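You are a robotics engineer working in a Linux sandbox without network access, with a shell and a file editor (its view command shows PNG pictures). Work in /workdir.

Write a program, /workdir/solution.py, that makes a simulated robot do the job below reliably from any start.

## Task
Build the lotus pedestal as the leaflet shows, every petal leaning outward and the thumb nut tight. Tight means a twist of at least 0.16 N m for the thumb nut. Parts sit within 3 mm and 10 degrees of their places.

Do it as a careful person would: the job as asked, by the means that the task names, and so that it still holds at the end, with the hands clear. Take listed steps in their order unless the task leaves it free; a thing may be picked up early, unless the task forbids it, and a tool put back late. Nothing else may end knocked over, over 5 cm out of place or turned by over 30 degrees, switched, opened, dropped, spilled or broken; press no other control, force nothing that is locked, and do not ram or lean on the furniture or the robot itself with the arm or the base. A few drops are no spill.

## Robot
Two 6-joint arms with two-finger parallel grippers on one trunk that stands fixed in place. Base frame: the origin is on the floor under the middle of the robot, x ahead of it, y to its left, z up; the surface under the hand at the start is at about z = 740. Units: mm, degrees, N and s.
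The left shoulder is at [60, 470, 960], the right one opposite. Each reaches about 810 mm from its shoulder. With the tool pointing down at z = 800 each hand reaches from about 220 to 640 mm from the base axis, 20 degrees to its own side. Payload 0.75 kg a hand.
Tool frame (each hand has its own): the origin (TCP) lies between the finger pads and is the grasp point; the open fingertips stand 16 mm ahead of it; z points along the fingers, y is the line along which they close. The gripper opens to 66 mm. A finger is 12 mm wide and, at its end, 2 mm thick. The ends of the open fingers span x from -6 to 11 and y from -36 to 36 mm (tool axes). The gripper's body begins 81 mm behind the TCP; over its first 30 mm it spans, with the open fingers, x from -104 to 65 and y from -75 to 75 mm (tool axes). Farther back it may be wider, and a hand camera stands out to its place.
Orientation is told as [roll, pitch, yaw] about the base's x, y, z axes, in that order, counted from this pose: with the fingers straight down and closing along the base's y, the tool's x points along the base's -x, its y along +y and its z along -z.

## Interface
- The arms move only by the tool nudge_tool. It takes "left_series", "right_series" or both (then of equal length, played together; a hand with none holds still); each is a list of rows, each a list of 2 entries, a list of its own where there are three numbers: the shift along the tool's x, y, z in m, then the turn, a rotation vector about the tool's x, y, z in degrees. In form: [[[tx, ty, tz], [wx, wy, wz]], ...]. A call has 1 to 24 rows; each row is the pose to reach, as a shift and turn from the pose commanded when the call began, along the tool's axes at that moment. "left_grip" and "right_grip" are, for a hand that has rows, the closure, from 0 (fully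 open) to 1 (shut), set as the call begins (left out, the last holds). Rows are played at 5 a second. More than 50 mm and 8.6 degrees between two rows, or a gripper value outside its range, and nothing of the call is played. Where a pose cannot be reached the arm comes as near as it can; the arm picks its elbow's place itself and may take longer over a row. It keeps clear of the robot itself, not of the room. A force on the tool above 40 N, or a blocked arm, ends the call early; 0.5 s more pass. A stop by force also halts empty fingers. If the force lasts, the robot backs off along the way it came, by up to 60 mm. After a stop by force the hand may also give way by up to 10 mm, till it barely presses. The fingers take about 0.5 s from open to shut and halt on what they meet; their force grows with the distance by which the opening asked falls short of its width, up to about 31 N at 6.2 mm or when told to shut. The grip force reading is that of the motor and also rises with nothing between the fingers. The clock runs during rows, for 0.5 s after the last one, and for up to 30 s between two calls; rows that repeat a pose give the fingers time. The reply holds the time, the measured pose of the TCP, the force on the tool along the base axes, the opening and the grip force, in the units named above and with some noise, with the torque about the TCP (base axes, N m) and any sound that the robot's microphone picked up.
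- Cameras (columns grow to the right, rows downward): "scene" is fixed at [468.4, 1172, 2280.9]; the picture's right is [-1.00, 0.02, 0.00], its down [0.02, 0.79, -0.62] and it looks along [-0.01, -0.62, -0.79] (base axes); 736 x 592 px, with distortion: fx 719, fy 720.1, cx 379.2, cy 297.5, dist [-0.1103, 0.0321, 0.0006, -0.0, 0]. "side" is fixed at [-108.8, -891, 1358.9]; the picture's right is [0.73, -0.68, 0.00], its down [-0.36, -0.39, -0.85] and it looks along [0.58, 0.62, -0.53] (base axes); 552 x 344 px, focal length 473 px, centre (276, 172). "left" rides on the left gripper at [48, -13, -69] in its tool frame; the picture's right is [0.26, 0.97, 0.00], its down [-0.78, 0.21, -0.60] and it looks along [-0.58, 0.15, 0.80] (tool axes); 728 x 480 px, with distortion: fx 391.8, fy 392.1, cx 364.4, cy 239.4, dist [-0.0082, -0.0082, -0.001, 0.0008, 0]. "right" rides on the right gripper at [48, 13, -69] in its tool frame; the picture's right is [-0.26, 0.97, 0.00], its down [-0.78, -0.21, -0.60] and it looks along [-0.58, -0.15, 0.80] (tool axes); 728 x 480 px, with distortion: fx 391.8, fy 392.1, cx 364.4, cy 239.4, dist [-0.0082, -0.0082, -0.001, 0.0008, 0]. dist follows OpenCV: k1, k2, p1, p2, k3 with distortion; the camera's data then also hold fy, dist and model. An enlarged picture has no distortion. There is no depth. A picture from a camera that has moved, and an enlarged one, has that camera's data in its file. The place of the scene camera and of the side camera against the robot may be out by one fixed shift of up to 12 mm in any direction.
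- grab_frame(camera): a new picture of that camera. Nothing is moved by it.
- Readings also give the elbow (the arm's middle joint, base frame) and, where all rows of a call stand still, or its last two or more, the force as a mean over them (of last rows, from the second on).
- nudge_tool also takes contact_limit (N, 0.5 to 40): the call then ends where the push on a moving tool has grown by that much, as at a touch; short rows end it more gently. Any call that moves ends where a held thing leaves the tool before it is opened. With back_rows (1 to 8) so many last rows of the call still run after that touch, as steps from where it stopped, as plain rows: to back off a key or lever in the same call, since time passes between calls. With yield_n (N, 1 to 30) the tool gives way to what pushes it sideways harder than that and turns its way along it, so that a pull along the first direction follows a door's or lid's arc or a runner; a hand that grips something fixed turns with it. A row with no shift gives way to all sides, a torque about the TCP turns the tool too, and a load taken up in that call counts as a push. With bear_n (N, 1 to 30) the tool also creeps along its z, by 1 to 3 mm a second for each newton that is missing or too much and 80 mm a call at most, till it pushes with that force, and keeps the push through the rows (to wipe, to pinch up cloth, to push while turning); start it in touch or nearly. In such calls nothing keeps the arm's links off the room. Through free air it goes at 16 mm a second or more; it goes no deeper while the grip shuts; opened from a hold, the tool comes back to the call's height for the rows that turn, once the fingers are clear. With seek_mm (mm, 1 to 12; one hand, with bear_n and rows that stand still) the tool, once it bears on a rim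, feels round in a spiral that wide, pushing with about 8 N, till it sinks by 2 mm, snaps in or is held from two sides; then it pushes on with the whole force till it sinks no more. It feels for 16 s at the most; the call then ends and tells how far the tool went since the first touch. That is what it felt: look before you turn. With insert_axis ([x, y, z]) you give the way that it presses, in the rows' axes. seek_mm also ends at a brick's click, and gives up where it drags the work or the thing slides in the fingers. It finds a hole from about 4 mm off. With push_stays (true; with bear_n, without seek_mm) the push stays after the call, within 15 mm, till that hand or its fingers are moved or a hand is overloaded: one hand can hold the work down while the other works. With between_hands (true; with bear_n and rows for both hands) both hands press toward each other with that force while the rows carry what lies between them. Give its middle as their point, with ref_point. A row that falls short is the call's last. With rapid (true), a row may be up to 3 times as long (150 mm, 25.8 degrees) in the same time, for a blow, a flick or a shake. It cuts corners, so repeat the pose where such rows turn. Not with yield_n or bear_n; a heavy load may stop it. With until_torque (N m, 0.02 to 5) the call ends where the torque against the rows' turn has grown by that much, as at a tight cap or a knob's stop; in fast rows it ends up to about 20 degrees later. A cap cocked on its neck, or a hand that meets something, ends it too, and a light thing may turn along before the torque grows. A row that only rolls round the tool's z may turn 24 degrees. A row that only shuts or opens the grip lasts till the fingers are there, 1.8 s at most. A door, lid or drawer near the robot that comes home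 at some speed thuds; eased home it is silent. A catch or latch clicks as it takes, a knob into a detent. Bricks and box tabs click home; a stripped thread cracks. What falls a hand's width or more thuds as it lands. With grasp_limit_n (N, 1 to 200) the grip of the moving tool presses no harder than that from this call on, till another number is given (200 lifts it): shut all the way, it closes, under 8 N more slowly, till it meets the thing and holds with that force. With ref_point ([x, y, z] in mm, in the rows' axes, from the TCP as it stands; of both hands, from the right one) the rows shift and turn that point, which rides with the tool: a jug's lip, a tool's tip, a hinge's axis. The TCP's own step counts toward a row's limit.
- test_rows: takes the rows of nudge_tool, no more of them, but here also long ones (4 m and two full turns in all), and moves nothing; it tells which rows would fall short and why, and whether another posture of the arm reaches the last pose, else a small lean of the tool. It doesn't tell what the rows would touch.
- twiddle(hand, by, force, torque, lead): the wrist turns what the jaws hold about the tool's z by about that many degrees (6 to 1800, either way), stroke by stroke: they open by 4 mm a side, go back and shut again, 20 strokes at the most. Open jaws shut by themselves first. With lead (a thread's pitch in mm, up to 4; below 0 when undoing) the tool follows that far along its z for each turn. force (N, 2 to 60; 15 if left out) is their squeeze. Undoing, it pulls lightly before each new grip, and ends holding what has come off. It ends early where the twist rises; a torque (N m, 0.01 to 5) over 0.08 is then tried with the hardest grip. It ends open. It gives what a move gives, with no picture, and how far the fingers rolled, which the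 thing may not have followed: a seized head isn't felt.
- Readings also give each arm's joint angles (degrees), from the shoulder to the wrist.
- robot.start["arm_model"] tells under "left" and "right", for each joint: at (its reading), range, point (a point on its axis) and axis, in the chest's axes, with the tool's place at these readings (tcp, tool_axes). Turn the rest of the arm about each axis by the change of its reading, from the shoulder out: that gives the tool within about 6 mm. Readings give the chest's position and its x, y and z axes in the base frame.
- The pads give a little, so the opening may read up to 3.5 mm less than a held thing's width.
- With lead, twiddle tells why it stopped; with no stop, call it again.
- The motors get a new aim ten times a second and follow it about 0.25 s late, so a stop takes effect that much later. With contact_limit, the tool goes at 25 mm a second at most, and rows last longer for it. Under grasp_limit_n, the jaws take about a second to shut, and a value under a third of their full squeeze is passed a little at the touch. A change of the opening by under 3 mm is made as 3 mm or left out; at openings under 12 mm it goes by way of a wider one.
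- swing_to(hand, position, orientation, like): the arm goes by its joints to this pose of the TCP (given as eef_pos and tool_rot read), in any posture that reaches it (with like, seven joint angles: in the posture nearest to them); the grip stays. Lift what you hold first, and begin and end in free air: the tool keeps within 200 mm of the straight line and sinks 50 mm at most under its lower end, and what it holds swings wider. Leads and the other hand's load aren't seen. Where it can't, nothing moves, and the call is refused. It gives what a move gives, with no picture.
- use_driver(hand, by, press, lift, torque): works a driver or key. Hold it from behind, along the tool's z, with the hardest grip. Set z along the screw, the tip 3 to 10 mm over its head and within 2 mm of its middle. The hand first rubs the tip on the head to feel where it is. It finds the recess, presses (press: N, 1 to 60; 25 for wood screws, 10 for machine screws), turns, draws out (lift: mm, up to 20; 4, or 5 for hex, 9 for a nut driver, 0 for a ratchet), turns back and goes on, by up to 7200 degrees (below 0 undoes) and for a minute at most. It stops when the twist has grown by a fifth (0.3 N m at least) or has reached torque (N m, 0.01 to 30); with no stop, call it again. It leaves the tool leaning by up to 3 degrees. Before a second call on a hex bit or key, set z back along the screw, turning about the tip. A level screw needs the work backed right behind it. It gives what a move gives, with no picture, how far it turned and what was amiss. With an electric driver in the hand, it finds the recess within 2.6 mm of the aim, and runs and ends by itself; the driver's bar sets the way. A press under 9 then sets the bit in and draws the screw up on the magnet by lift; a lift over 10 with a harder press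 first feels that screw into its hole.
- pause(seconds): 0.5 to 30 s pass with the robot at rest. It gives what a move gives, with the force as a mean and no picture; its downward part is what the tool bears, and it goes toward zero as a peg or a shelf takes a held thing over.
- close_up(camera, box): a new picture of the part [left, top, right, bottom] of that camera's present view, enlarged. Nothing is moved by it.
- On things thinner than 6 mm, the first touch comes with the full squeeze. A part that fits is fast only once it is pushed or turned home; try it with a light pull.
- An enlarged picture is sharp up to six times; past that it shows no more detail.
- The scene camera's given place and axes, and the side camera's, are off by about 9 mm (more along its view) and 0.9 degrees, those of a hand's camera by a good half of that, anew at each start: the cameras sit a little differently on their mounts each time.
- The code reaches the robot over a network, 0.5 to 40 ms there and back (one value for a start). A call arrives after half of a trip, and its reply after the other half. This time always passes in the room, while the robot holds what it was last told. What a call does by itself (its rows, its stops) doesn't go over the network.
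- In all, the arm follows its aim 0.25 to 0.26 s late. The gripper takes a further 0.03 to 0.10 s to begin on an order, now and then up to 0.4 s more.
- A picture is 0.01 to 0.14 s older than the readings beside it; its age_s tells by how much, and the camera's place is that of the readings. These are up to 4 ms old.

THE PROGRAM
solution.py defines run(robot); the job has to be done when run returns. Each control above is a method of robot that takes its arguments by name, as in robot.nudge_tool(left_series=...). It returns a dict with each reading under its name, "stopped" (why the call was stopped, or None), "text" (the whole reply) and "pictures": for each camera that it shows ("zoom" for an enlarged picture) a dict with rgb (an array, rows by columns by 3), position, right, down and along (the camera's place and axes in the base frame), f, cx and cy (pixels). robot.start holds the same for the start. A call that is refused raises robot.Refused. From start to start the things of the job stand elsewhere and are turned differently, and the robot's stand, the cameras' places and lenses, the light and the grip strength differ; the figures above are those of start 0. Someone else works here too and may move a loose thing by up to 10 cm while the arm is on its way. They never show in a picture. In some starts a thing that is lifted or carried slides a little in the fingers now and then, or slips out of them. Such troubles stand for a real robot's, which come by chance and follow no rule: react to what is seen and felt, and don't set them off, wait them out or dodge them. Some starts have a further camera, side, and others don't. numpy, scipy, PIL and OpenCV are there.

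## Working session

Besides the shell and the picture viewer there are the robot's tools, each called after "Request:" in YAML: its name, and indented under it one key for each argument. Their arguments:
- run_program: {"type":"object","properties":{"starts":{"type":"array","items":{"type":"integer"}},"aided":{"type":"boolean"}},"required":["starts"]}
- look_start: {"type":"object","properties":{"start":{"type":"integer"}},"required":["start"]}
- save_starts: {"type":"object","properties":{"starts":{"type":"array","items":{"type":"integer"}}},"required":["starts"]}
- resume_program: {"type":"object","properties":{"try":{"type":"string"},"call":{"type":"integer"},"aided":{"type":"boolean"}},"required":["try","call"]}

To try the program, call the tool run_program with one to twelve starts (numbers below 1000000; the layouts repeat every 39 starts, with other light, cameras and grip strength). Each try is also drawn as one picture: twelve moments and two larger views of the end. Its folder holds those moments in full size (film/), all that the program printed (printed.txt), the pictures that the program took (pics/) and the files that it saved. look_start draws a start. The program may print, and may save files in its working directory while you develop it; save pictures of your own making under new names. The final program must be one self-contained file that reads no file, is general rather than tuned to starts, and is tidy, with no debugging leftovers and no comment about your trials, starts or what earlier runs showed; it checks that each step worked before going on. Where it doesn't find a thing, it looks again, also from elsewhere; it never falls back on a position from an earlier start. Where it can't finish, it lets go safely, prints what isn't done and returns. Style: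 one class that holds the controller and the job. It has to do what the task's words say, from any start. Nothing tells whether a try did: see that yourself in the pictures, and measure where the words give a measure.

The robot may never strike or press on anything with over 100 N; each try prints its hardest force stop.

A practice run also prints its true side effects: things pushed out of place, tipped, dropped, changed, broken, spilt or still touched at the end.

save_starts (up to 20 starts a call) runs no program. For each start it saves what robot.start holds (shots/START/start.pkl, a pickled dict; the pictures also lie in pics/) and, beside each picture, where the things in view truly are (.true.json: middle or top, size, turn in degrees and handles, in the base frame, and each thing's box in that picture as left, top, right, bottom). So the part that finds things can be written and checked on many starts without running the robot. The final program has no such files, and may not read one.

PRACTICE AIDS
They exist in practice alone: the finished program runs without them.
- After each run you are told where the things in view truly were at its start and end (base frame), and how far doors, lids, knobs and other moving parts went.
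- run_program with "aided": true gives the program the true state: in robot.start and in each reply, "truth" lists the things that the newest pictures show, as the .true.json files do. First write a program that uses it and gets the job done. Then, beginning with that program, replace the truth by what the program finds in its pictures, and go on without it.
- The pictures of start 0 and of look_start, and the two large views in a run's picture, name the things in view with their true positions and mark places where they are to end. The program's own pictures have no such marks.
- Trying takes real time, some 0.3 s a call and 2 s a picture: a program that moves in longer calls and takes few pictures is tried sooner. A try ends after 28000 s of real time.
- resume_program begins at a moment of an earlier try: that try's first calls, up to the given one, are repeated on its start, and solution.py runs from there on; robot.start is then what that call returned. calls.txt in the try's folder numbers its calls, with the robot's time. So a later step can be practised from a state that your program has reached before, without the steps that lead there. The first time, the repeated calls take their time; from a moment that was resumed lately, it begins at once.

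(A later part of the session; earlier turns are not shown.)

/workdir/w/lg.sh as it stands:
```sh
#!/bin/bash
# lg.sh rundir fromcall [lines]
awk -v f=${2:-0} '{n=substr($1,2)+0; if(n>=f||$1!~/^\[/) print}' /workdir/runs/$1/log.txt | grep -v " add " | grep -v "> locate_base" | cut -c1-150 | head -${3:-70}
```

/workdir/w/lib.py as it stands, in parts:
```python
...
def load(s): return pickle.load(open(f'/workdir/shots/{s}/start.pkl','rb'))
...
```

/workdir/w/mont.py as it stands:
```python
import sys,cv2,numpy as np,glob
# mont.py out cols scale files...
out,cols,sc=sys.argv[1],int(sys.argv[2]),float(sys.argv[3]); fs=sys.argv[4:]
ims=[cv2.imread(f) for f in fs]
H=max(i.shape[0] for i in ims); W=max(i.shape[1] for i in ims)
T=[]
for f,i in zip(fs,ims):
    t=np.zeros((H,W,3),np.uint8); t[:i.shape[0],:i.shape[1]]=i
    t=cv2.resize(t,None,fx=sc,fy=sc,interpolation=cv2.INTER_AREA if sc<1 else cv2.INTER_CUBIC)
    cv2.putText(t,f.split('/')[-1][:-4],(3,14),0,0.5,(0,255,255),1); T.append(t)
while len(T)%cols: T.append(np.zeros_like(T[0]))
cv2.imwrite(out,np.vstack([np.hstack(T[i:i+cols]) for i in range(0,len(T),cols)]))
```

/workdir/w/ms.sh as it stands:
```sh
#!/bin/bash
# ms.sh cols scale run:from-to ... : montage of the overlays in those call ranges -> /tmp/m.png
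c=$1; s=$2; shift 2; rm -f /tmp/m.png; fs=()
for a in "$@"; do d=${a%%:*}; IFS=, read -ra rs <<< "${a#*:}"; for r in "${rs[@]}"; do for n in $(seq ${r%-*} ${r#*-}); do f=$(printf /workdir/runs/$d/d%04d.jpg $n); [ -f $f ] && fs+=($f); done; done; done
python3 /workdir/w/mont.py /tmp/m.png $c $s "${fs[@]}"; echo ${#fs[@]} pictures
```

View /tmp/m.png

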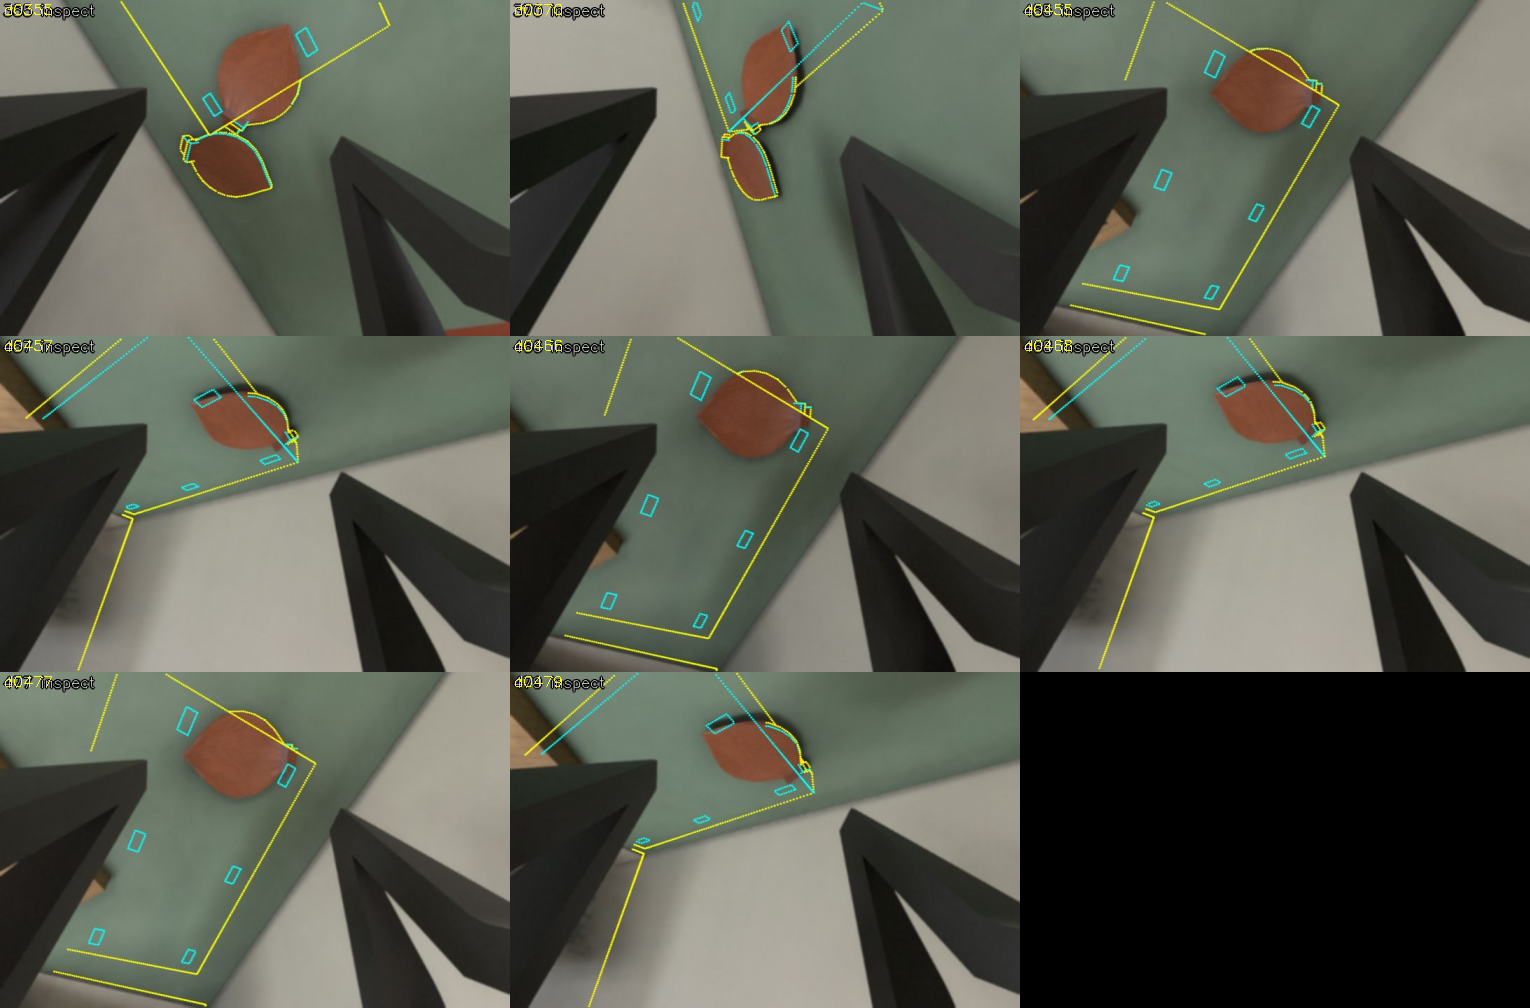

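```bash
cd /workdir; bash w/lg.sh 028_start24 850 400 | grep -v -E "true_view|petal_in|stands_on|lower|peck" | cut -c1-130 | head -40;  rm -f /tmp/m.png; bash w/ms.sh 3 0.7 028_start24:853-858,878-892; python3 - <<'E'
import pickle,numpy as np
L=pickle.load(open('runs/028_start24/log.pkl','rb'))
for e in L[856:866]:
    print(e['n'],e['call'],[e[k] for k in e if k.startswith('right_') and 'joint' not in k and 'elbow' not in k and 'mean' not in k and 'mom' not in k], e.get('kw'),e.get('stopped'))
E
```

```text
[850 1358s]  grip right -> 65.80
[851 1359s]  > confirm_seated left seed pod [0.0 0.0 161.0 0.0 0.0 -96.0]
[852 1359s] > fetch right thumb nut@[297.8 -336.5 738.8]
[852 1359s]  > inspect right thumb nut@[297.8 -336.5 738.8]
[856 1366s]   identify_afresh thumb nut@[297.8 -336.5 738.8] -> thumb nut@[296.7 -336.6 738.9]
[856 1366s]  plan_hub_grasp right -> {width=28 style=(0,180) cost=0.32 opening=42 room=10.00}
[856 1366s]  > take right thumb nut@[296.7 -336.6 738.9] {width=28 style=(0,180) cost=0.32 opening=42 room=10.00}
[859 1371s]   settle right -> 0.80
[860 1372s]   settle right -> 0.55
[861 1374s]   grip right -> 26.20
[862 1376s]   STOPPED nudge_tool stopped in row 5 (right hand): the held thing left the tool; the commanded pose is now the measur
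[862 1376s]   !! take RuntimeError('the thumb nut slipped')
[863 1377s] > search_for thumb nut
[863 1377s]  > survey right -44.83
[864 1377s]   anchor left -> None
[866 1382s]   anchor right -> None
[882 1406s] > fetch right thumb nut@[284.3 -370.8 738.0]
[882 1406s]  > inspect right thumb nut@[284.3 -370.8 738.0]
[886 1411s]   identify_afresh thumb nut@[284.3 -370.8 738.0] -> thumb nut@[283.7 -370.9 754.0]
[886 1411s]  plan_hub_grasp right -> None
[886 1411s]  !! plan_push RuntimeError('the thumb nut is out of reach')
[887 1414s] > fetch right thumb nut@[283.7 -370.9 754.0]
[887 1414s]  > inspect right thumb nut@[283.7 -370.9 754.0]
[891 1418s]   identify_afresh thumb nut@[283.8 -371.8 754.0] -> thumb nut@[283.8 -371.8 754.0]
[891 1418s]  plan_hub_grasp right -> None
[891 1418s]  !! plan_push RuntimeError('the thumb nut is out of reach')
[892 1420s] > fetch right thumb nut@[283.8 -371.8 754.0]
[892 1420s]  > inspect right thumb nut@[283.8 -371.8 754.0]
[896 1425s]   identify_afresh thumb nut@[283.7 -372.2 754.1] -> thumb nut@[283.7 -372.2 754.1]
[896 1425s]  plan_hub_grasp right -> None
[896 1425s]  !! plan_push RuntimeError('the thumb nut is out of reach')
[897 1427s] > fetch right thumb nut@[283.7 -372.2 754.1]
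[897 1427s]  > inspect right thumb nut@[283.7 -372.2 754.1]
[901 1432s]   identify_afresh thumb nut@[283.8 -370.7 754.0] -> thumb nut@[283.8 -370.7 754.0]
[901 1432s]  plan_hub_grasp right -> None
[901 1432s]  !! plan_push RuntimeError('the thumb nut is out of reach')
[902 1434s] > fetch right thumb nut@[283.8 -370.7 754.0]
[902 1434s]  > inspect right thumb nut@[283.8 -370.7 754.0]
[906 1439s]   identify_afresh thumb nut@[283.9 -371.9 754.0] -> thumb nut@[283.9 -371.9 754.0]
[906 1439s]  plan_hub_grasp right -> None
10 pictures
857 nudge_tool [[298.1, -333.4, 810.4], [-0.9, -0.9, 29.0], [4.6, 3.0, -1.5], 65.8, 0.0] {'right_grip': 0.0, 'right_series': 6} None
858 close_up [] {'camera': 'right', 'box': [257, 46, 491, 201]} None
859 nudge_tool [[298.0, -333.6, 774.2], [-0.4, -0.8, 27.6], [1.5, 1.6, 2.3], 42.0, 0.0] {'right_grip': 0.36363636363636365, 'right_series': 3} None
860 nudge_tool [[297.5, -333.1, 761.3], [-0.4, -0.8, 27.5], [0.7, 1.3, 2.3], 42.0, 0.1] {'right_series': 3} None
861 nudge_tool [[297.4, -333.2, 760.8], [-0.4, -0.8, 27.8], [0.6, 0.8, 9.0], 26.2, 32.8] {'grasp_limit_n': 200, 'right_grip': 1.0, 'right_series': 1} None
862 nudge_tool [[297.8, -332.5, 810.4], [-0.3, -1.0, 28.2], [1.2, 0.9, 0.3], 0.0, 25.8] {'right_series': 5} stopped in row 5 (right hand): the held thing left the tool; the commanded pose is now the measured one
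863 pause [[297.7, -332.6, 810.3], [-0.3, -1.0, 28.2], [1.2, 0.3, 0.3], 0.0, 25.7] {'seconds': 0.5} None
864 swing_to [[297.6, -332.6, 810.2], [-0.3, -1.0, 28.2], [1.1, 0.4, 0.9], 0.0, 26.1] {'hand': 'left', 'position': [275.58069268916483, 143.69933337651494, 1067.4973166026261], 'orientation': [44.33334821851527, 2.760434075140218, -133.2445011612016], 'like': [65.15268080429844, -17.912752150842728, 0.0, 118.18753415687327, -26.400564055396895, 41.17027595851487, -55.24230067054567]} None
865 nudge_tool [[297.3, -332.8, 810.1], [-0.3, -1.0, 28.2], [0.6, 0.6, 0.4], 0.0, 25.9] {'left_series': 18} None
866 swing_to [[296.3, -333.2, 810.1], [-0.3, -0.7, 28.3], [-2.3, -1.2, -1.6], 0.0, 25.7] {'hand': 'right', 'position': [301.1728412731097, -330.339566173303, 815.2145479231226], 'orientation': [-0.2687549444205892, -2.1058408329545006, 28.168746695136342], 'like': [30.324070748927724, 5.582479829486148, 0.0, 136.86295642489407, -0.5994023817750609, 35.46179378951332, 2.6421282373429635]} None
```

View /tmp/m.png

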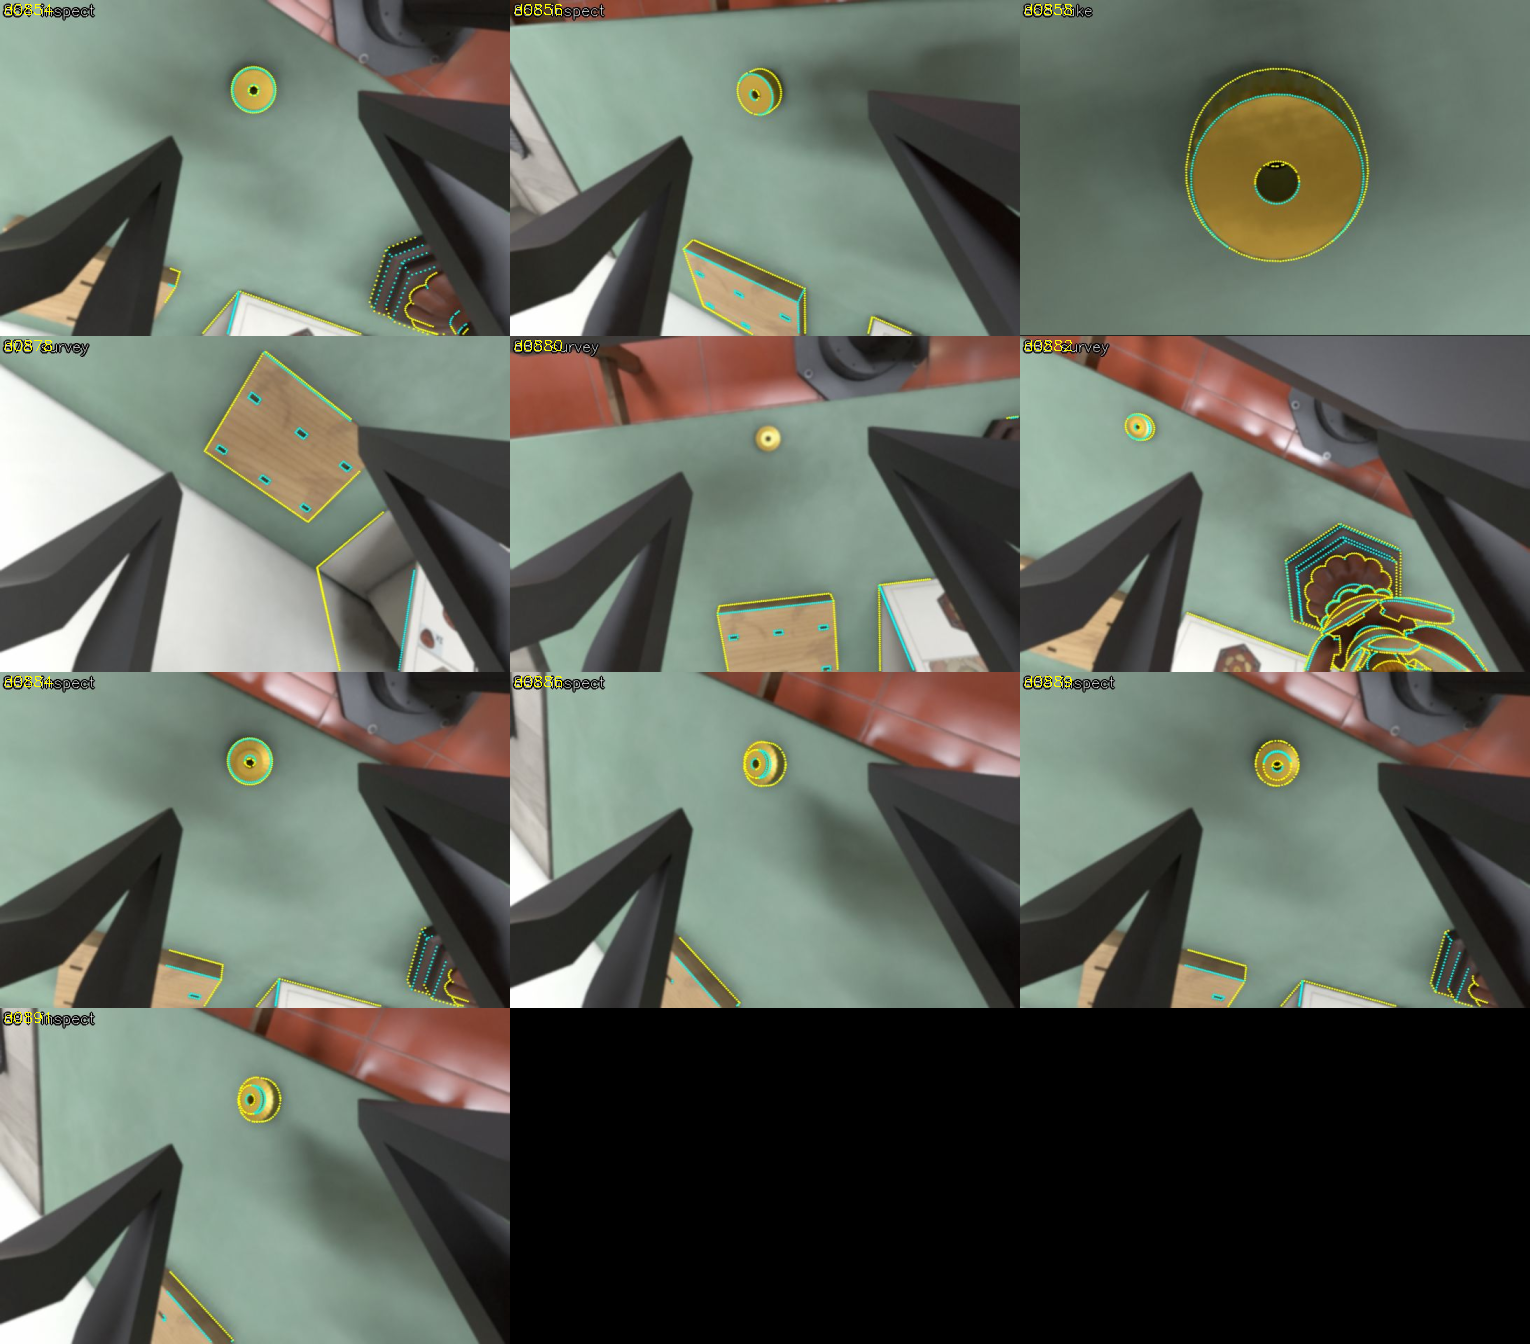

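```bash
cd /workdir; bash w/lg.sh 028_start25 660 600 | grep -v -E "true_view|settle|stands_on|anchor" | cut -c1-140 | sed -n '1,52p;105,200p'
```

```text
[662 1033s] > fetch right small petal@[675.7 -456.0 746.3]
[662 1033s]  > inspect right small petal@[675.7 -456.0 746.3]
[664 1038s]  plan_petal_grasp right -> {width=35.72 style=(0,15,0) cost=1.14 opening=47.72 room=10.00}
[664 1038s]  > take right small petal@[677.1 -456.3 745.9] {width=35.72 style=(0,15,0) cost=1.14 opening=47.72 room=10.00}
[670 1055s]   grip right -> 17.10
[671 1056s]   grip right -> 48.10
[672 1058s]   !! take RuntimeError('the grip on the small petal failed')
[673 1059s] > fetch right small petal@[676.7 -455.7 745.1]
[673 1059s]  > inspect right small petal@[676.7 -455.7 745.1]
[677 1066s]   identify_afresh small petal@[676.3 -448.4 745.8] -> small petal@[676.3 -448.4 745.8]
[677 1066s]  plan_petal_grasp right -> {width=35.72 style=(0,15,0) cost=0.93 opening=47.72 room=10.00}
[677 1066s]  > take right small petal@[676.3 -448.4 745.8] {width=35.72 style=(0,15,0) cost=0.93 opening=47.72 room=10.00}
[683 1076s]   grip right -> 34.80
[684 1078s]   grip right -> 34.20
[686 1079s]   measure_load right -> 0.82 [-0.0 1.0 3.2 -0.7 0.2 2.6]
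[686 1079s] > hand_over right
[686 1079s]  meeting right -> ([315.0 -171.5 991.3 -72.2 110.1 -12.3],{width=5.13 style=(0,0) cost=1.25})
[690 1090s]  measure_load right -> 0.82 [0.8 -0.3 0.8 1.4 -0.0 0.4]
[695 1096s]  STOPPED nudge_tool stopped in row 1 (right hand): the held thing left the tool; the commanded pose is now the measured one
[695 1096s]  grip left -> 5.20
[696 1097s]  grip right -> 46.10
[698 1099s]  grip right -> 66.10
[699 1099s]  measure_load left -> 0.83 [-2.4 0.8 -0.9 -2.2 1.1 -1.3]
[699 1099s] > insert left
[712 1121s]  petal_in -> sup=0.16 share=0.32 rise=0.0
[712 1121s]  measure_load left -> 0.47 [0.0 0.0 0.0 0.0 0.0 0.0]
[712 1121s]  !! insert RuntimeError("the small petal isn't seen in the jaws")
[713 1123s] > insert left
[722 1138s]  petal_in -> sup=0.29 share=0.34 rise=0.0
[722 1138s]  measure_load left -> 0.73 [0.7 -2.9 0.7 0.1 0.3 -0.5]
[726 1143s]  peck left -> [0.0 0.0 0.0]
[727 1144s]  lower left -> 0.40
[728 1144s]  petal_in -> sup=0.12 share=0.33 rise=0.0
[729 1145s]  grip left -> 21.20
[730 1147s]  > confirm_petal right small petal [19.9 11.6 137.0 0.0 0.0 30.2]
[731 1147s]   petal_in -> sup=0.10 share=0.59 rise=0.0
[733 1151s]   petal_in -> sup=0.39 share=0.63 rise=1.2
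[733 1151s]   !! confirm_petal RuntimeError("the small petal isn't down in its slot")
[734 1152s] > fetch right small petal@[688.5 -356.8 744.2]
[734 1152s]  > inspect right small petal@[688.5 -356.8 744.2]
[736 1156s]  plan_petal_grasp right -> None
[736 1156s]  plan_push right -> {worth=9.48 change=[4.9 -3.0 0.0 0.0 0.0 19.3]}
[736 1156s]  > push right small petal@[688.8 -357.2 744.1] {worth=9.48 change=[4.9 -3.0 0.0 0.0 0.0 19.3]}
[741 1165s] > fetch right small petal@[676.4 -290.9 744.2]
[741 1165s]  > inspect right small petal@[676.4 -290.9 744.2]
[743 1167s]  plan_petal_grasp right -> None
[743 1167s]  plan_push right -> {worth=27.54 change=[10.1 -129.2 0.0 0.0 0.0 91.3]}
[743 1167s]  > push right small petal@[676.3 -289.4 744.2] {worth=27.54 change=[10.1 -129.2 0.0 0.0 0.0 91.3]}
[752 1190s] > fetch right small petal@[698.0 -362.7 744.2]
[752 1190s]  > inspect right small petal@[698.0 -362.7 744.2]
[756 1196s]   identify_afresh small petal@[698.0 -362.7 744.2] -> small petal@[703.3 -385.9 745.3]
[756 1196s]  plan_petal_grasp right -> None
[846 1380s]  grip left -> 4.90
[847 1381s]  grip right -> 46.10
[849 1384s]  grip right -> 66.10
[850 1384s]  measure_load left -> 0.75 [-1.5 -1.1 -0.3 -1.1 -0.7 -5.0]
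[850 1384s] > insert left
[859 1401s]  petal_in -> sup=0.41 share=0.46 rise=1.0
[859 1401s]  measure_load left -> 0.55 [2.1 -0.7 0.6 0.4 1.2 -1.3]
[901 1447s]  peck left -> None
[902 1448s]  !! insert RuntimeError('the small petal missed its slot')
[903 1449s] > insert left
[913 1470s]  petal_in -> sup=0.42 share=0.37 rise=-0.5
[913 1470s]  measure_load left -> 0.57 [-1.0 -0.7 -1.4 -1.4 -6.5 -2.9]
[957 1519s]  peck left -> None
[958 1520s]  !! insert RuntimeError('the small petal missed its slot')
[959 1521s] > insert left
[968 1539s]  petal_in -> sup=0.66 share=0.50 rise=0.1
[969 1540s]  !! insert RuntimeError('the slot is taken')
[970 1542s] > lay_down left
[974 1550s]  grip left -> 20.90
[975 1552s] > arrange_base 120
[978 1556s]  > shift_base right [366.9 -27.7 740.0 0.0 0.0 62.1]
[980 1562s]   !! shift_base RuntimeError("the base isn't where it was")
[981 1563s] > fetch left small petal@[483.7 531.7 751.7]
[981 1563s]  > inspect left small petal@[483.7 531.7 751.7]
[985 1569s]   identify_afresh small petal@[483.7 531.7 751.7] -> small petal@[483.7 531.7 751.7]
[985 1569s]   !! inspect RuntimeError("the small petal isn't where it was")
[986 1571s] > fetch left small petal@[453.8 201.1 750.0]
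[986 1571s]  > inspect left small petal@[453.8 201.1 750.0]
[990 1577s]   identify_afresh small petal@[453.8 201.1 750.0] -> small petal@[453.8 201.1 750.0]
[990 1577s]   !! inspect RuntimeError("the small petal isn't where it was")
[991 1581s] > arrange_base -120
[994 1583s]  > shift_base right [335.6 -115.7 740.0 0.0 0.0 2.4]
[1000 1596s]   grip right -> 15.70
[1001 1600s]   STOPPED nudge_tool stopped in row 18 (right hand): the arm was blocked; the commanded pose is now the measured one
[1008 1628s]   grip right -> 35.70
[1010 1629s] > arrange_base 120
[1013 1632s]  > shift_base right [338.7 -115.2 740.0 0.0 0.0 123.7]
[1018 1636s]   grip right -> 15.70
[1023 1652s]   grip right -> 35.70
[1026 1654s] > fetch right small petal@[701.5 -336.6 746.1]
[1026 1654s]  > inspect right small petal@[701.5 -336.6 746.1]
[1030 1662s]   identify_afresh small petal@[704.0 -337.0 745.2] -> small petal@[704.0 -337.0 745.2]
[1030 1662s]  plan_petal_grasp right -> {width=38.47 style=(30,27,0) cost=3.72 opening=50.47 room=5.68}
[1030 1662s]  > take right small petal@[704.0 -337.0 745.2] {width=38.47 style=(30,27,0) cost=3.72 opening=50.47 room=5.68}
[1036 1673s]   grip right -> 37.70
[1037 1674s]   grip right -> 37.40
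[1039 1675s]   measure_load right -> 0.82 [-4.0 -0.1 3.8 1.2 -7.4 0.3]
[1039 1675s] > hand_over right
[1039 1675s]  meeting right -> None
[1039 1675s]  > lay_down right
[1040 1681s]   STOPPED nudge_tool stopped in row 18 (right hand): the held thing left the tool; the commanded pose is now the measured one
[1040 1681s]   SOUND heard: thud
[1042 1686s]   !! lay_down RuntimeError('the small petal slipped')
[1043 1686s] > fetch right small petal@[429.5 -40.6 769.0]
[1043 1686s]  > inspect right small petal@[429.5 -40.6 769.0]
[1047 1695s]   identify_afresh small petal@[429.5 -40.6 769.0] -> small petal@[429.5 -40.6 769.0] cpu 4
[1047 1695s]   !! inspect RuntimeError("the small petal isn't where it was")
[1048 1700s] > count_petals
[1054 1710s]  petal_in -> sup=0.71 share=0.53 rise=-2.0
[1054 1710s]  petal_in -> sup=0.83 share=0.41 rise=0.5
[1054 1710s]  petal_in -> sup=0.73 share=0.54 rise=-1.3
[1054 1710s]  petal_in -> sup=0.81 share=0.46 rise=-0.2
[1054 1710s]  petal_in -> sup=0.00 share=0.00 rise=0.0
[1054 1710s]  petal_in -> sup=0.86 share=0.62 rise=0.4
[1054 1710s]  petal_in -> sup=0.77 share=0.57 rise=-1.7
[1054 1710s]  petal_in -> sup=0.66 share=0.61 rise=0.0
[1054 1710s]  petal_in -> sup=0.74 share=0.70 rise=-1.6
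[1054 1710s]  petal_in -> sup=0.77 share=0.49 rise=0.1
[1054 1710s]  petal_in -> sup=0.69 share=0.64 rise=-2.0
[1054 1710s]  petal_in -> sup=0.97 share=0.30 rise=0.5
[1054 1710s]  petal_in -> sup=0.91 share=0.43 rise=0.3
[1054 1710s]  petal_in -> sup=0.81 share=0.61 rise=1.4
[1054 1710s]  petal_in -> sup=0.76 share=0.51 rise=0.4
[1054 1710s]  petal_in -> sup=0.77 share=0.50 rise=1.2
[1054 1710s]  petal_in -> sup=0.78 share=0.56 rise=-0.2
[1054 1710s]  petal_in -> sup=0.81 share=0.49 rise=-0.5
[1054 1710s]  petal_in -> sup=0.74 share=0.54 rise=-1.7
[1054 1710s]  petal_in -> sup=0.73 share=0.57 rise=-1.4
[1054 1710s]  petal_in -> sup=0.22 share=0.63 rise=0.0
[1054 1710s]  petal_in -> sup=0.30 share=0.59 rise=0.0
[1054 1710s] > search_for small petal
[1054 1710s] > arrange_base 115
[1057 1711s]  > shift_base right [338.0 -117.7 740.0 0.0 0.0 -61.6]
[1061 1719s]   grip right -> 15.70
[1066 1734s]   grip right -> 35.70
[1069 1736s] > fetch right small petal@[560.7 -325.1 757.1]
[1069 1736s]  > inspect right small petal@[560.7 -325.1 757.1]
[1073 1744s]   identify_afresh small petal@[560.7 -325.1 757.1] -> small petal@[560.7 -325.1 757.1] cpu 5
[1073 1744s]   !! inspect RuntimeError("the small petal isn't where it was")
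[1074 1749s] > fetch right small petal@[444.9 -339.1 745.6]
[1074 1749s]  > inspect right small petal@[444.9 -339.1 745.6]
[1076 1752s]  plan_petal_grasp right -> {width=35.72 style=(0,0,0) cost=0.38 opening=47.72 room=10.00}
[1076 1752s]  > take right small petal@[442.4 -338.8 745.2] {width=35.72 style=(0,0,0) cost=0.38 opening=47.72 room=10.00}
[1083 1759s]   grip right -> 35.40
[1084 1760s]   grip right -> 34.50
[1086 1762s]   measure_load right -> 0.83 [-1.1 -1.3 0.9 0.1 -0.2 -0.6]
```

```bash
cd /workdir; bash w/lg.sh 028_start25 1087 600 | grep -E "> (fetch|search|confirm|insert|count)|!!|STOP|SOUND" | cut -c1-120 | head -42; rm -f /tmp/m.png; bash w/ms.sh 3 0.7 028_start25:720-733,857-859,1050-1054
```

```text
[1093 1773s]  STOPPED nudge_tool stopped in row 1 (right hand): the held thing left the tool; the commanded pose is now 
[1097 1776s] > insert left
[1121 1813s]  > confirm_petal right small petal [-0.6 -23.0 137.0 0.0 0.0 -91.6]
[1122 1813s] > fetch left small petal@[416.6 105.6 748.4]
[1126 1819s]   !! inspect RuntimeError("the small petal isn't where it was")
[1127 1823s] > count_petals
[1133 1832s] > search_for small petal
[1176 1898s] > fetch right small petal@[494.3 -418.7 751.9]
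[1180 1904s]   !! inspect RuntimeError("the small petal isn't where it was")
[1181 1910s] > count_petals
[1186 1914s] > search_for small petal
[1186 1914s] > fetch right small petal@[603.8 -263.3 748.4]
[1190 1931s]   !! inspect RuntimeError("the small petal isn't where it was")
[1191 1937s] > count_petals
[1196 1941s] > search_for small petal
[1196 1941s] > fetch right small petal@[647.2 -318.8 751.0]
[1200 1969s]   !! inspect RuntimeError("the small petal isn't where it was")
[1201 1973s] > count_petals
[1208 1985s] > search_for small petal
[1208 1985s] > fetch right small petal@[500.8 -435.0 750.5]
[1212 1993s]   !! inspect RuntimeError("the small petal isn't where it was")
[1213 1998s] > count_petals
[1219 2004s] > search_for small petal
[1219 2004s] > fetch right small petal@[528.1 -212.7 753.3]
[1223 2013s]   !! inspect RuntimeError("the small petal isn't where it was")
[1224 2018s] > count_petals
[1230 2026s] > search_for small petal
[1230 2026s] > fetch right small petal@[510.8 -395.2 747.2]
[1234 2034s]   !! inspect RuntimeError("the small petal isn't where it was")
[1235 2040s] > count_petals
[1241 2048s] > search_for small petal
[1241 2048s] > fetch right small petal@[497.8 -367.5 748.7]
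[1245 2056s]   !! inspect RuntimeError("the small petal isn't where it was")
[1246 2061s] > count_petals
[1252 2067s] > search_for small petal
[1252 2067s] > fetch right small petal@[598.2 -230.0 748.7]
[1256 2075s]   !! inspect RuntimeError("the small petal isn't where it was")
[1257 2078s] > count_petals
[1263 2084s] > search_for small petal
[1277 2104s] > fetch right small petal@[528.7 -211.7 754.3]
[1281 2111s]   !! inspect RuntimeError("the small petal isn't where it was")
8 pictures
```

View /tmp/m.png

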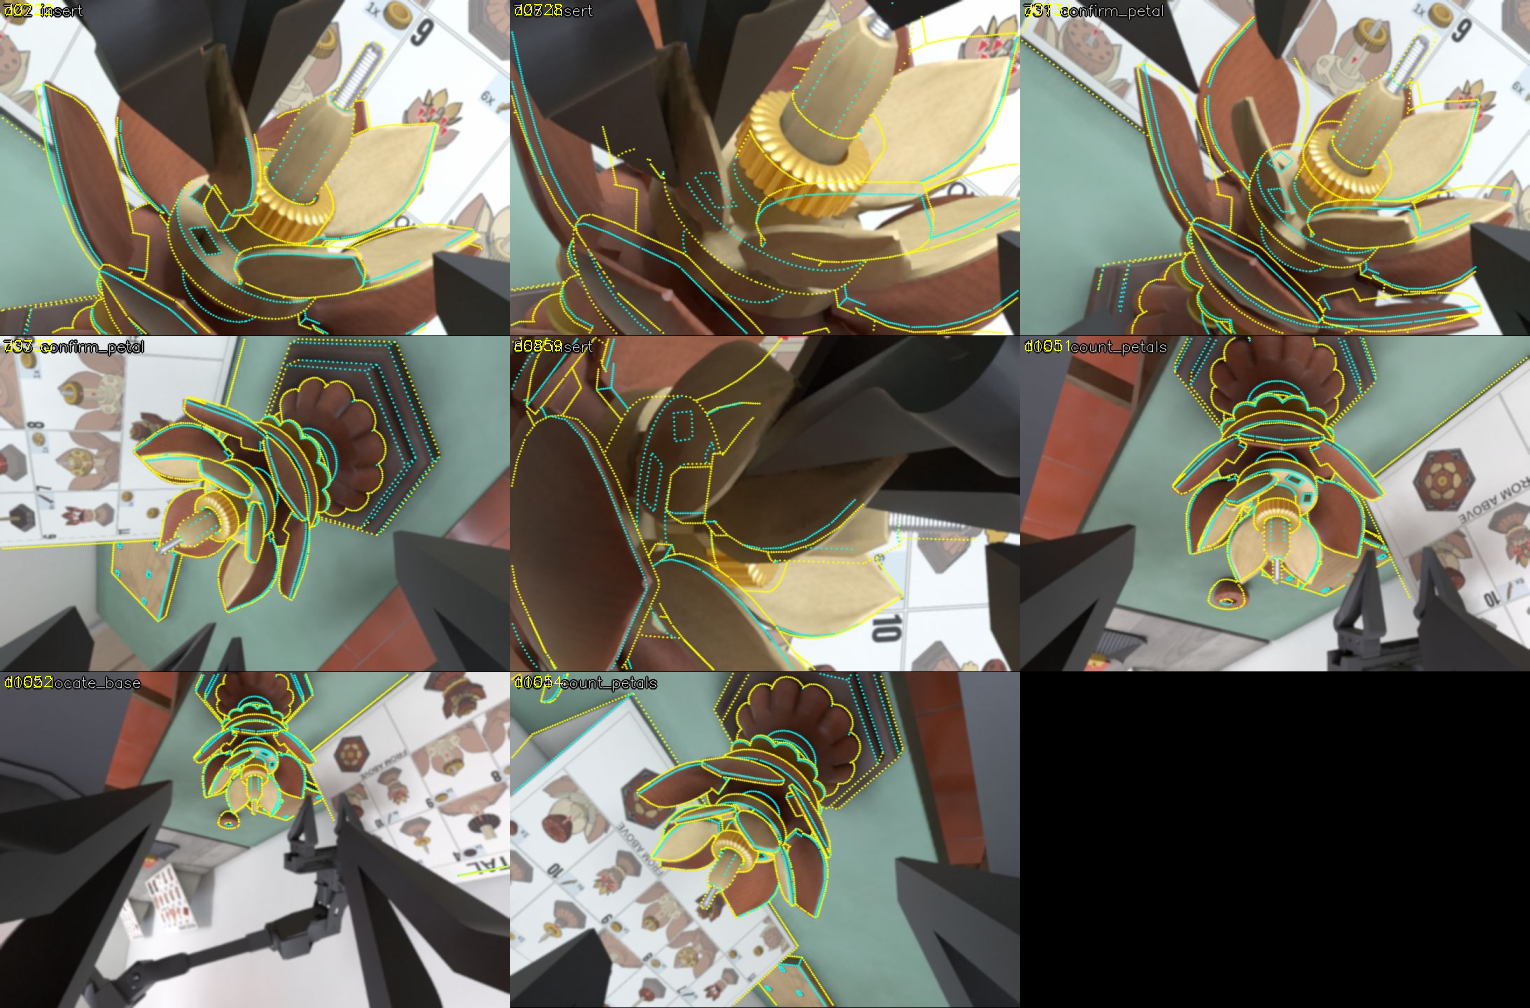

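```bash
cd /workdir; rm -f /tmp/m.png; bash w/ms.sh 3 0.55 028_start25:983-985,1178-1180,1198-1200; cat src/j_stack.py
```

```text
6 pictures
    # ------------------------------------------------------------ the base and its post

    def put_base(self, pose):
        for thing in self.built():
            thing.pose = pose @ thing.seat

    def assembly(self):
        """The base with all that is built onto it, as one kind of thing."""
        return Record(shape=joined([(thing.kind.shape, thing.seat) for thing in self.built()]), tint=None)

    def watch(self, arm, frame_points=None):
        """Takes a free hand to where it has the whole base in view, out of the other's way."""
        toward = self.azimuth_of(arm, self.base.pose[:3, 3])
        wishes = [(abs(aside) / 30 + abs(rise - 38) / 20 + abs(distance - 370) / 50, toward + aside * arm.side, rise, distance)
                  for aside in (10, -10, 30, -35, 55) for rise in (38, 50, 26, 64) for distance in (370, 300)]
        points = carry(self.base.pose, [[0, 0, 60], [0, 0, POST_TOP]])
        frame_points = self.base_frame() if frame_points is None else frame_points
        view = self.look_at(arm, points, wishes, self.built(), frame_points)
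        if view is None and not self.other(arm).load and self.park(self.other(arm)):
            view = self.look_at(arm, points, wishes, self.built(), frame_points)
        return need(view, "can't get a look at the base")

    def side_views(self, arm, points, frame_points, earlier=()):
        """Close views of points, from well apart, as many as make two with the earlier ones."""
        target, views = points.mean(0), list(earlier)
        toward = self.azimuth_of(arm, target)
        for _ in range(2 - len(earlier)):
            taken = [(view.pose[:3, 3] - target) * [1, 1, 0] for view in views]
            wishes = [(abs(rise - 35) / 50 + distance / 120 + (not taken) * (abs(aside) < 30) * 0.4
                       + sum(max(60 - angle_between(eye, heading(toward + aside)), 0) / 12 for eye in taken),
                       toward + aside, rise, distance)
                      for aside in range(-75, 91, 15) for rise in (22, 35, 50) for distance in (170, 220)]
            views += filter(None, [self.look_at(arm, points, wishes, frame_points=frame_points)])
        return views[len(earlier):]

    def base_frame(self):
        return carry(self.base.pose, np.vstack([circle(95, 0, 8), circle(60, POST_TOP + 30, 8)]))

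    def locate_base(self, arm, view=None):
        """Brings the base's pose up to date from where the arm watches it, and seeks it if it was moved."""
        whole, others = self.assembly(), self.shapes(self.built())
        holder = self.other(arm)
        others += [(holder.load.kind.shape, self.tool(holder) @ holder.load.hold)] if holder.load else []
        view = view or self.look(arm, self.base_frame())
        found = fit_across([view], whole, self.base.pose, [5, 5, 1.5, 0.4, 0.4, 4], others)
        if found.support < 0.62:
            guesses = [(whole, self.base.pose @ turn(Z * yaw), ON_A_LEVEL) for yaw in range(-180, 180, 6)]
            wide = self.look(arm)
            sought = best_match([wide], guesses if self.built(*PETALS) else guesses[25:35], 130, [], tried=8)
            found = sought if sought and sought.support > found.support + 0.05 else found
            need(found.support > 0.5, "the base isn't to be seen")
            self.put_base(upright([*found.pose[:2, 3], TABLE], bearing(found.pose[:2, 0])))
            self.review([wide], self.base.pose[:3, 3], 60)
        self.put_base(upright([*found.pose[:2, 3], TABLE], bearing(found.pose[:2, 0])))
        return view

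    def true_view(self, view, things, others=()):
        """Corrects a view's camera so that it sees built things where they are known to be.

        Petals have play in their slots, so they count only where too little else shows.
        """
        for chosen in ([thing for thing in things if not is_one_of(thing.kind, PETALS)], things):
            whole = Record(shape=joined([(thing.kind.shape, thing.seat) for thing in chosen]), tint=None)
            middle = shift(carry(self.base.pose, whole.shape.points).mean(0) * [0, 0, 1] - Z * TABLE)
            whole.shape = joined([(whole.shape, inverse(middle))])
            pose = self.base.pose @ middle
            found = fit_across([view], whole, pose, [3, 3, 2.5, 0.5, 0.5, 1.5], [*self.shapes(chosen), *others])
            if found.support > 0.5:
                view.pose, view.error = pose @ inverse(found.pose) @ view.pose, 0.35
                break
        return found.support

    def threading(self, arm, kind, hold, width):
        """The best way to lower a part so held over the post, or None."""
        level, obstacles = LEVELS[kind.name], self.obstacles()
        seats = [upright(Z * level, yaw) for yaw in range(0, 360, 60 if kind.period == 60 else 12)]
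        options = [Record(cost=0.0, seat=seat, pose=self.base.pose @ shift(Z * (POST_TOP + 14 - level)) @ seat @ inverse(hold))
                   for seat in seats]
        best = None
        for option in self.ranked(arm, options)[:7]:
            seated = self.base.pose @ option.seat @ inverse(hold)
            for option.drop in (0, 6, 12, 20):
                poses = [shift(Z * (option.drop + rise)) @ seated for rise in (0, 15, 35)]
                room = self.room_for(arm, poses, min(width + 10, 66), obstacles)
                if room > 1.5:
                    option.cost += option.drop / 5 + (1 - room / 10) ** 2 + self.strain(arm, self.reach(arm, poses[0]))
                    best = option if best is None or option.cost < best.cost else best
                    break
        return best

    def plan_hub_grasp(self, arm, thing):
        """The grasp with which a round part is best put on the post; else any, to lay it down better."""
        by_style = {}
        for tilt in (0, 15, 25, 35, 45, 52):
            for flip in (0, 180):
                grasps = hub_grasps(thing.kind, tilt, flip)
                clear = list(islice(self.clear_grasps(arm, thing, grasps), 4))
                if clear:
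                    by_style[tilt, flip] = min(clear, key=lambda grasp: grasp.cost)
        for (tilt, _), grasp in by_style.items():
            if thing.kind is NUT:
                grasp.cost += tilt
            else:
                way = self.threading(arm, thing.kind, grasp.hold, grasp.width)
                grasp.cost += way.cost + (tilt / 60) ** 2 if way else 20 + tilt / 20
        return min(by_style.values(), key=lambda grasp: grasp.cost, default=None)

    def aim_over_post(self, arm, way):
        """Holds the part just over the post, and measures it against the post with both cameras."""
        load, watcher = arm.load, self.other(arm)
        hover = shift(Z * (POST_TOP + 14 - way.seat[2, 3])) @ self.base.pose @ way.seat
        need(self.bring(arm, hover @ inverse(load.hold)), "no way to the post")
        need(arm.load, f"the {load.kind.name} slipped")
        part = self.tool(arm) @ load.hold
        top = np.vstack([corners_of(load.kind, part), carry(self.base.pose, circle(45, POST_TOP - 90, 6))])
        views = [self.watch(watcher, top), self.look(arm, top)]
        seen = [self.true_view(view, self.built(), [(load.kind.shape, part)]) for view in views]
        if min(seen) < 0.5 and load.kind is NUT:
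            views += self.side_views(watcher, carry(self.base.pose, circle(3, POST_TOP, 6)), top, views[:1])
            seen += [self.true_view(view, self.built(), [(load.kind.shape, part)]) for view in views[2:]]
        need(max(seen) > 0.5, "the post isn't where it was")
        need(self.measure_load(arm, views, [3, 3, 3, 4, 4, 4]) > 0.5, f"the {load.kind.name} isn't seen in the jaws")

    def lower(self, arm, pose, pace, sway):
        """Lowers the tool to the pose, swaying where it is held up; tells how far above it stays."""
        self.glide(arm, shift(-Z * 1.5) @ pose, pace, free=False)
        for radius in sway:
            short = self.tool(arm)[2, 3] - pose[2, 3]
            if short < 2.0 or not arm.load:
                break
            press = shift(Z * max(short - 7, -3)) @ pose
            around = [moved(press, np.r_[heading(angle) * radius, 0, 0, 1.2 * radius * np.sin(np.radians(2 * angle + 40))])
                      for angle in range(0, 361, 45)] + [press]
            route = [joints for joints in (self.reach(arm, place) for place in around) if joints is not None]
            self.follow({arm.side: route or [self.joints(arm)]}, 2 * radius, False)
            if self.tool(arm)[2, 3] - pose[2, 3] < short - 2:
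                self.glide(arm, shift(-Z * 2.5) @ pose, pace, free=False)
        return self.tool(arm)[2, 3] - pose[2, 3]

    def put_on_post(self, arm):
        """Lowers the held round part over the post, down to its seat."""
        load, watcher = arm.load, self.other(arm)
        kind, level = load.kind, LEVELS[load.kind.name]
        self.locate_base(watcher, self.watch(watcher))
        way = self.threading(arm, kind, load.hold, load.width)
        if way is None:
            self.lay_down(arm)
            return self.arrange_base()
        self.aim_over_post(arm, way)
        seated = self.base.pose @ way.seat @ inverse(load.hold)
        over = shift(Z * (POST_TOP - 8 - level)) @ seated
        self.glide(arm, shift(Z * 12) @ over)
        self.settle(arm, shift(Z * 12) @ over, load.hold[:3, 3])
        short = self.lower(arm, shift(Z * max(168 - level, 0)) @ seated, 9, (1.5, 3))
        if short < 4 and level + way.drop < 168:
            short = self.lower(arm, shift(Z * way.drop) @ seated, 14, (1.5, 1.5, 2.5))
        if short > 5 and arm.load and self.tool(arm)[2, 3] - seated[2, 3] > 165 - level:
            self.glide(arm, shift(Z * 25) @ over, 14, free=False)
            need(False, f"the {kind.name} doesn't go over the post")
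        self.let_go(arm, load.width + 12)
        self.confirm_seated(watcher, kind, way.seat)

    def confirm_seated(self, watcher, kind, seat):
        """Takes a part for built in, if the watching hand sees it on its seat."""
        view = self.look(watcher, self.base_frame())
        thing = self.add(Record(kind=kind, pose=self.base.pose @ seat), seat)
        self.locate_base(watcher, view)
        self.true_view(view, self.built())
        fits = [fit(view, kind.shape, shift(Z * rise) @ thing.pose, [1, 1, 2, 1, 1, 3], self.shapes([thing]), None, (8, 4))
                for rise in np.arange(0, POST_TOP - seat[2, 3], 4)]
        found = max(fits, key=lambda match: match.support + 0.1 * (match is fits[0]))
        if found.support < 0.45 or found.pose[2, 3] - thing.pose[2, 3] > 2.5:
            self.forget(thing)
            need(False, f"the {kind.name} isn't on its seat")

    def handle(self):
        """The width and height at which the base is gripped: by its post, until the seed pod hides that."""
        top = self.built(NUT) or self.built(POD)
        return (top[0].kind.grip[0], top[0].seat[2, 3] + top[0].kind.grip[1]) if top else (16, 171)

    def shift_base(self, arm, target):
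        """Lifts the base a little, or slides it, to the target; False if the arm can't."""
        obstacles, handle = self.obstacles(arm, self.built()), self.handle()
        lift = 0 if self.built(POD) else 8 if self.base_can_slide(target, obstacles) else 42
        change, opening = step_between(self.base.pose, target), min(handle[0] + 18, 66)
        options = [Record(cost=(tilt / 25) ** 2, hold=hub_hold(handle, azimuth, tilt, flip))
                   for azimuth in range(30, 390, 60) for tilt in (0, 12, 25, 40) for flip in (0, 180)[:2 if tilt else 1]]
        for option in options:
            option.pose = self.base.pose @ inverse(option.hold)
            end = self.reach(arm, target @ inverse(option.hold))
            option.cost += np.inf if end is None else self.strain(arm, end)
        stack = [(thing.kind.solid, thing.pose) for thing in self.built()]
        for option in self.ranked(arm, options):
            poses = [shift(Z * lift) @ moved(self.base.pose, change * part) @ inverse(option.hold)
                     for part in np.linspace(0, 1, 3 + int(max(norm(change[:3]) / 15, abs(change[5]) / 8)))]
            route = [self.reach(arm, pose) for pose in poses]
            away = unit(Z * 0.3 - option.pose[:3, 2])
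            if (option.cost == np.inf or self.room_for(arm, poses, handle[0] + 8, obstacles) < 4
                    or np.abs(np.diff(route, axis=0)).max() > 35
                    or self.room_for(arm, [shift(away * back) @ option.pose for back in (0, 20, 44)], opening, stack) < 1
                    or not self.travel(arm, shift(away * 44) @ option.pose, width=min(opening + 6, 66))):
                continue
            self.grip_base(arm, option.hold, away)
            sag = np.array([0, -1.0, -0.55, 0, 0, 0]) * (lift > 0)
            self.follow({arm.side: [joints + sag for joints in route]}, 12, False)
            self.follow({arm.side: self.line(arm, self.tool(arm), target @ inverse(option.hold)) or route[-1:]}, 5, False)
            self.put_base(target)
            self.let_go(arm, opening + 2, away)
            return True
        return False

    def base_can_slide(self, target, obstacles):
        return all(self.clearance([(BASE.solid, shift(Z * 4) @ between(self.base.pose, target, part))], obstacles,
                                  5, table=False) >= 4 for part in np.linspace(0, 1, 9))

    def grip_base(self, arm, hold, away):
        """Looks from close by, and shuts the jaws on the base's handle."""
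        width, height = self.handle()
        view = self.look(arm, carry(self.base.pose, np.vstack([circle(45, 110, 6), circle(5, POST_TOP, 6)])))
        camera, spot = view.pose, carry(self.base.pose, Z * height)
        need(self.true_view(view, self.built()) > 0.5, "the base isn't where it was")
        pose = shift(carry(camera @ inverse(view.pose), spot) - spot) @ self.base.pose @ inverse(hold)
        self.glide(arm, pose, 16, width=min(width + 18, 66))
        self.settle(arm, pose, tolerance=1.3, tries=2)
        if not -5 < self.grip(arm, 0) - width < 3.5:
            self.let_go(arm, width + 24, away)
            need(False, "the grip on the base failed")

    def base_place(self):
        """The nearest free place for the base at which the right hand can stand upright over its post."""
        here = self.base.pose[:3, 3]
        places = np.array([here + [x, y, 8] for x in range(-160, 161, 8) for y in range(-240, 241, 8)])
        room = np.min([distances(*body, places) for body in self.obstacles(spare=self.built())], axis=0) - 87
        edge = carry(inverse(self.table), places)[:, 0] + self.table_size[0]
        right, left = (np.linalg.norm((places - shoulder_of(side))[:, :2], axis=1) for side in (-1, 1))
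        way = np.linalg.norm((places - here)[:, :2], axis=1)
        spans = ([(right - 515) / 14, (left - 700) / 45] if len(self.built(*PETALS)) == 12
                 else [(right - 535) / 30, (left - 635) / 22])
        faults = [*spans, (88 - edge) / 12, (28 - room) / 14]
        costs = (np.maximum(faults, 0) ** 2).sum(0) + way / 200 + (0.8 + 99 * (room < 5)) * (way > 0)
        return places[costs.argmin()] - 8 * Z

    def arrange_base(self, yaw=0.0):
        """Brings the base to a handy place and turns it by yaw, with the right hand if that is free."""
        arm = self.arms[1 if self.arms[-1].load else -1]
        watcher = self.other(arm)
        self.locate_base(*([arm, self.watch(arm)] if watcher.load else [watcher, self.watch(watcher)]))
        place = self.base_place()
        for part in (1, 0.5):
            target = between(self.base.pose, upright(place, bearing(self.base.pose[:2, 0]) + yaw), part)
            if norm(step_between(self.base.pose, target)) < 1 or self.shift_base(arm, target):
                return self.locate_base(*([arm, self.watch(arm)] if watcher.load else [watcher]))
        need(False, "the base can't be moved")
```

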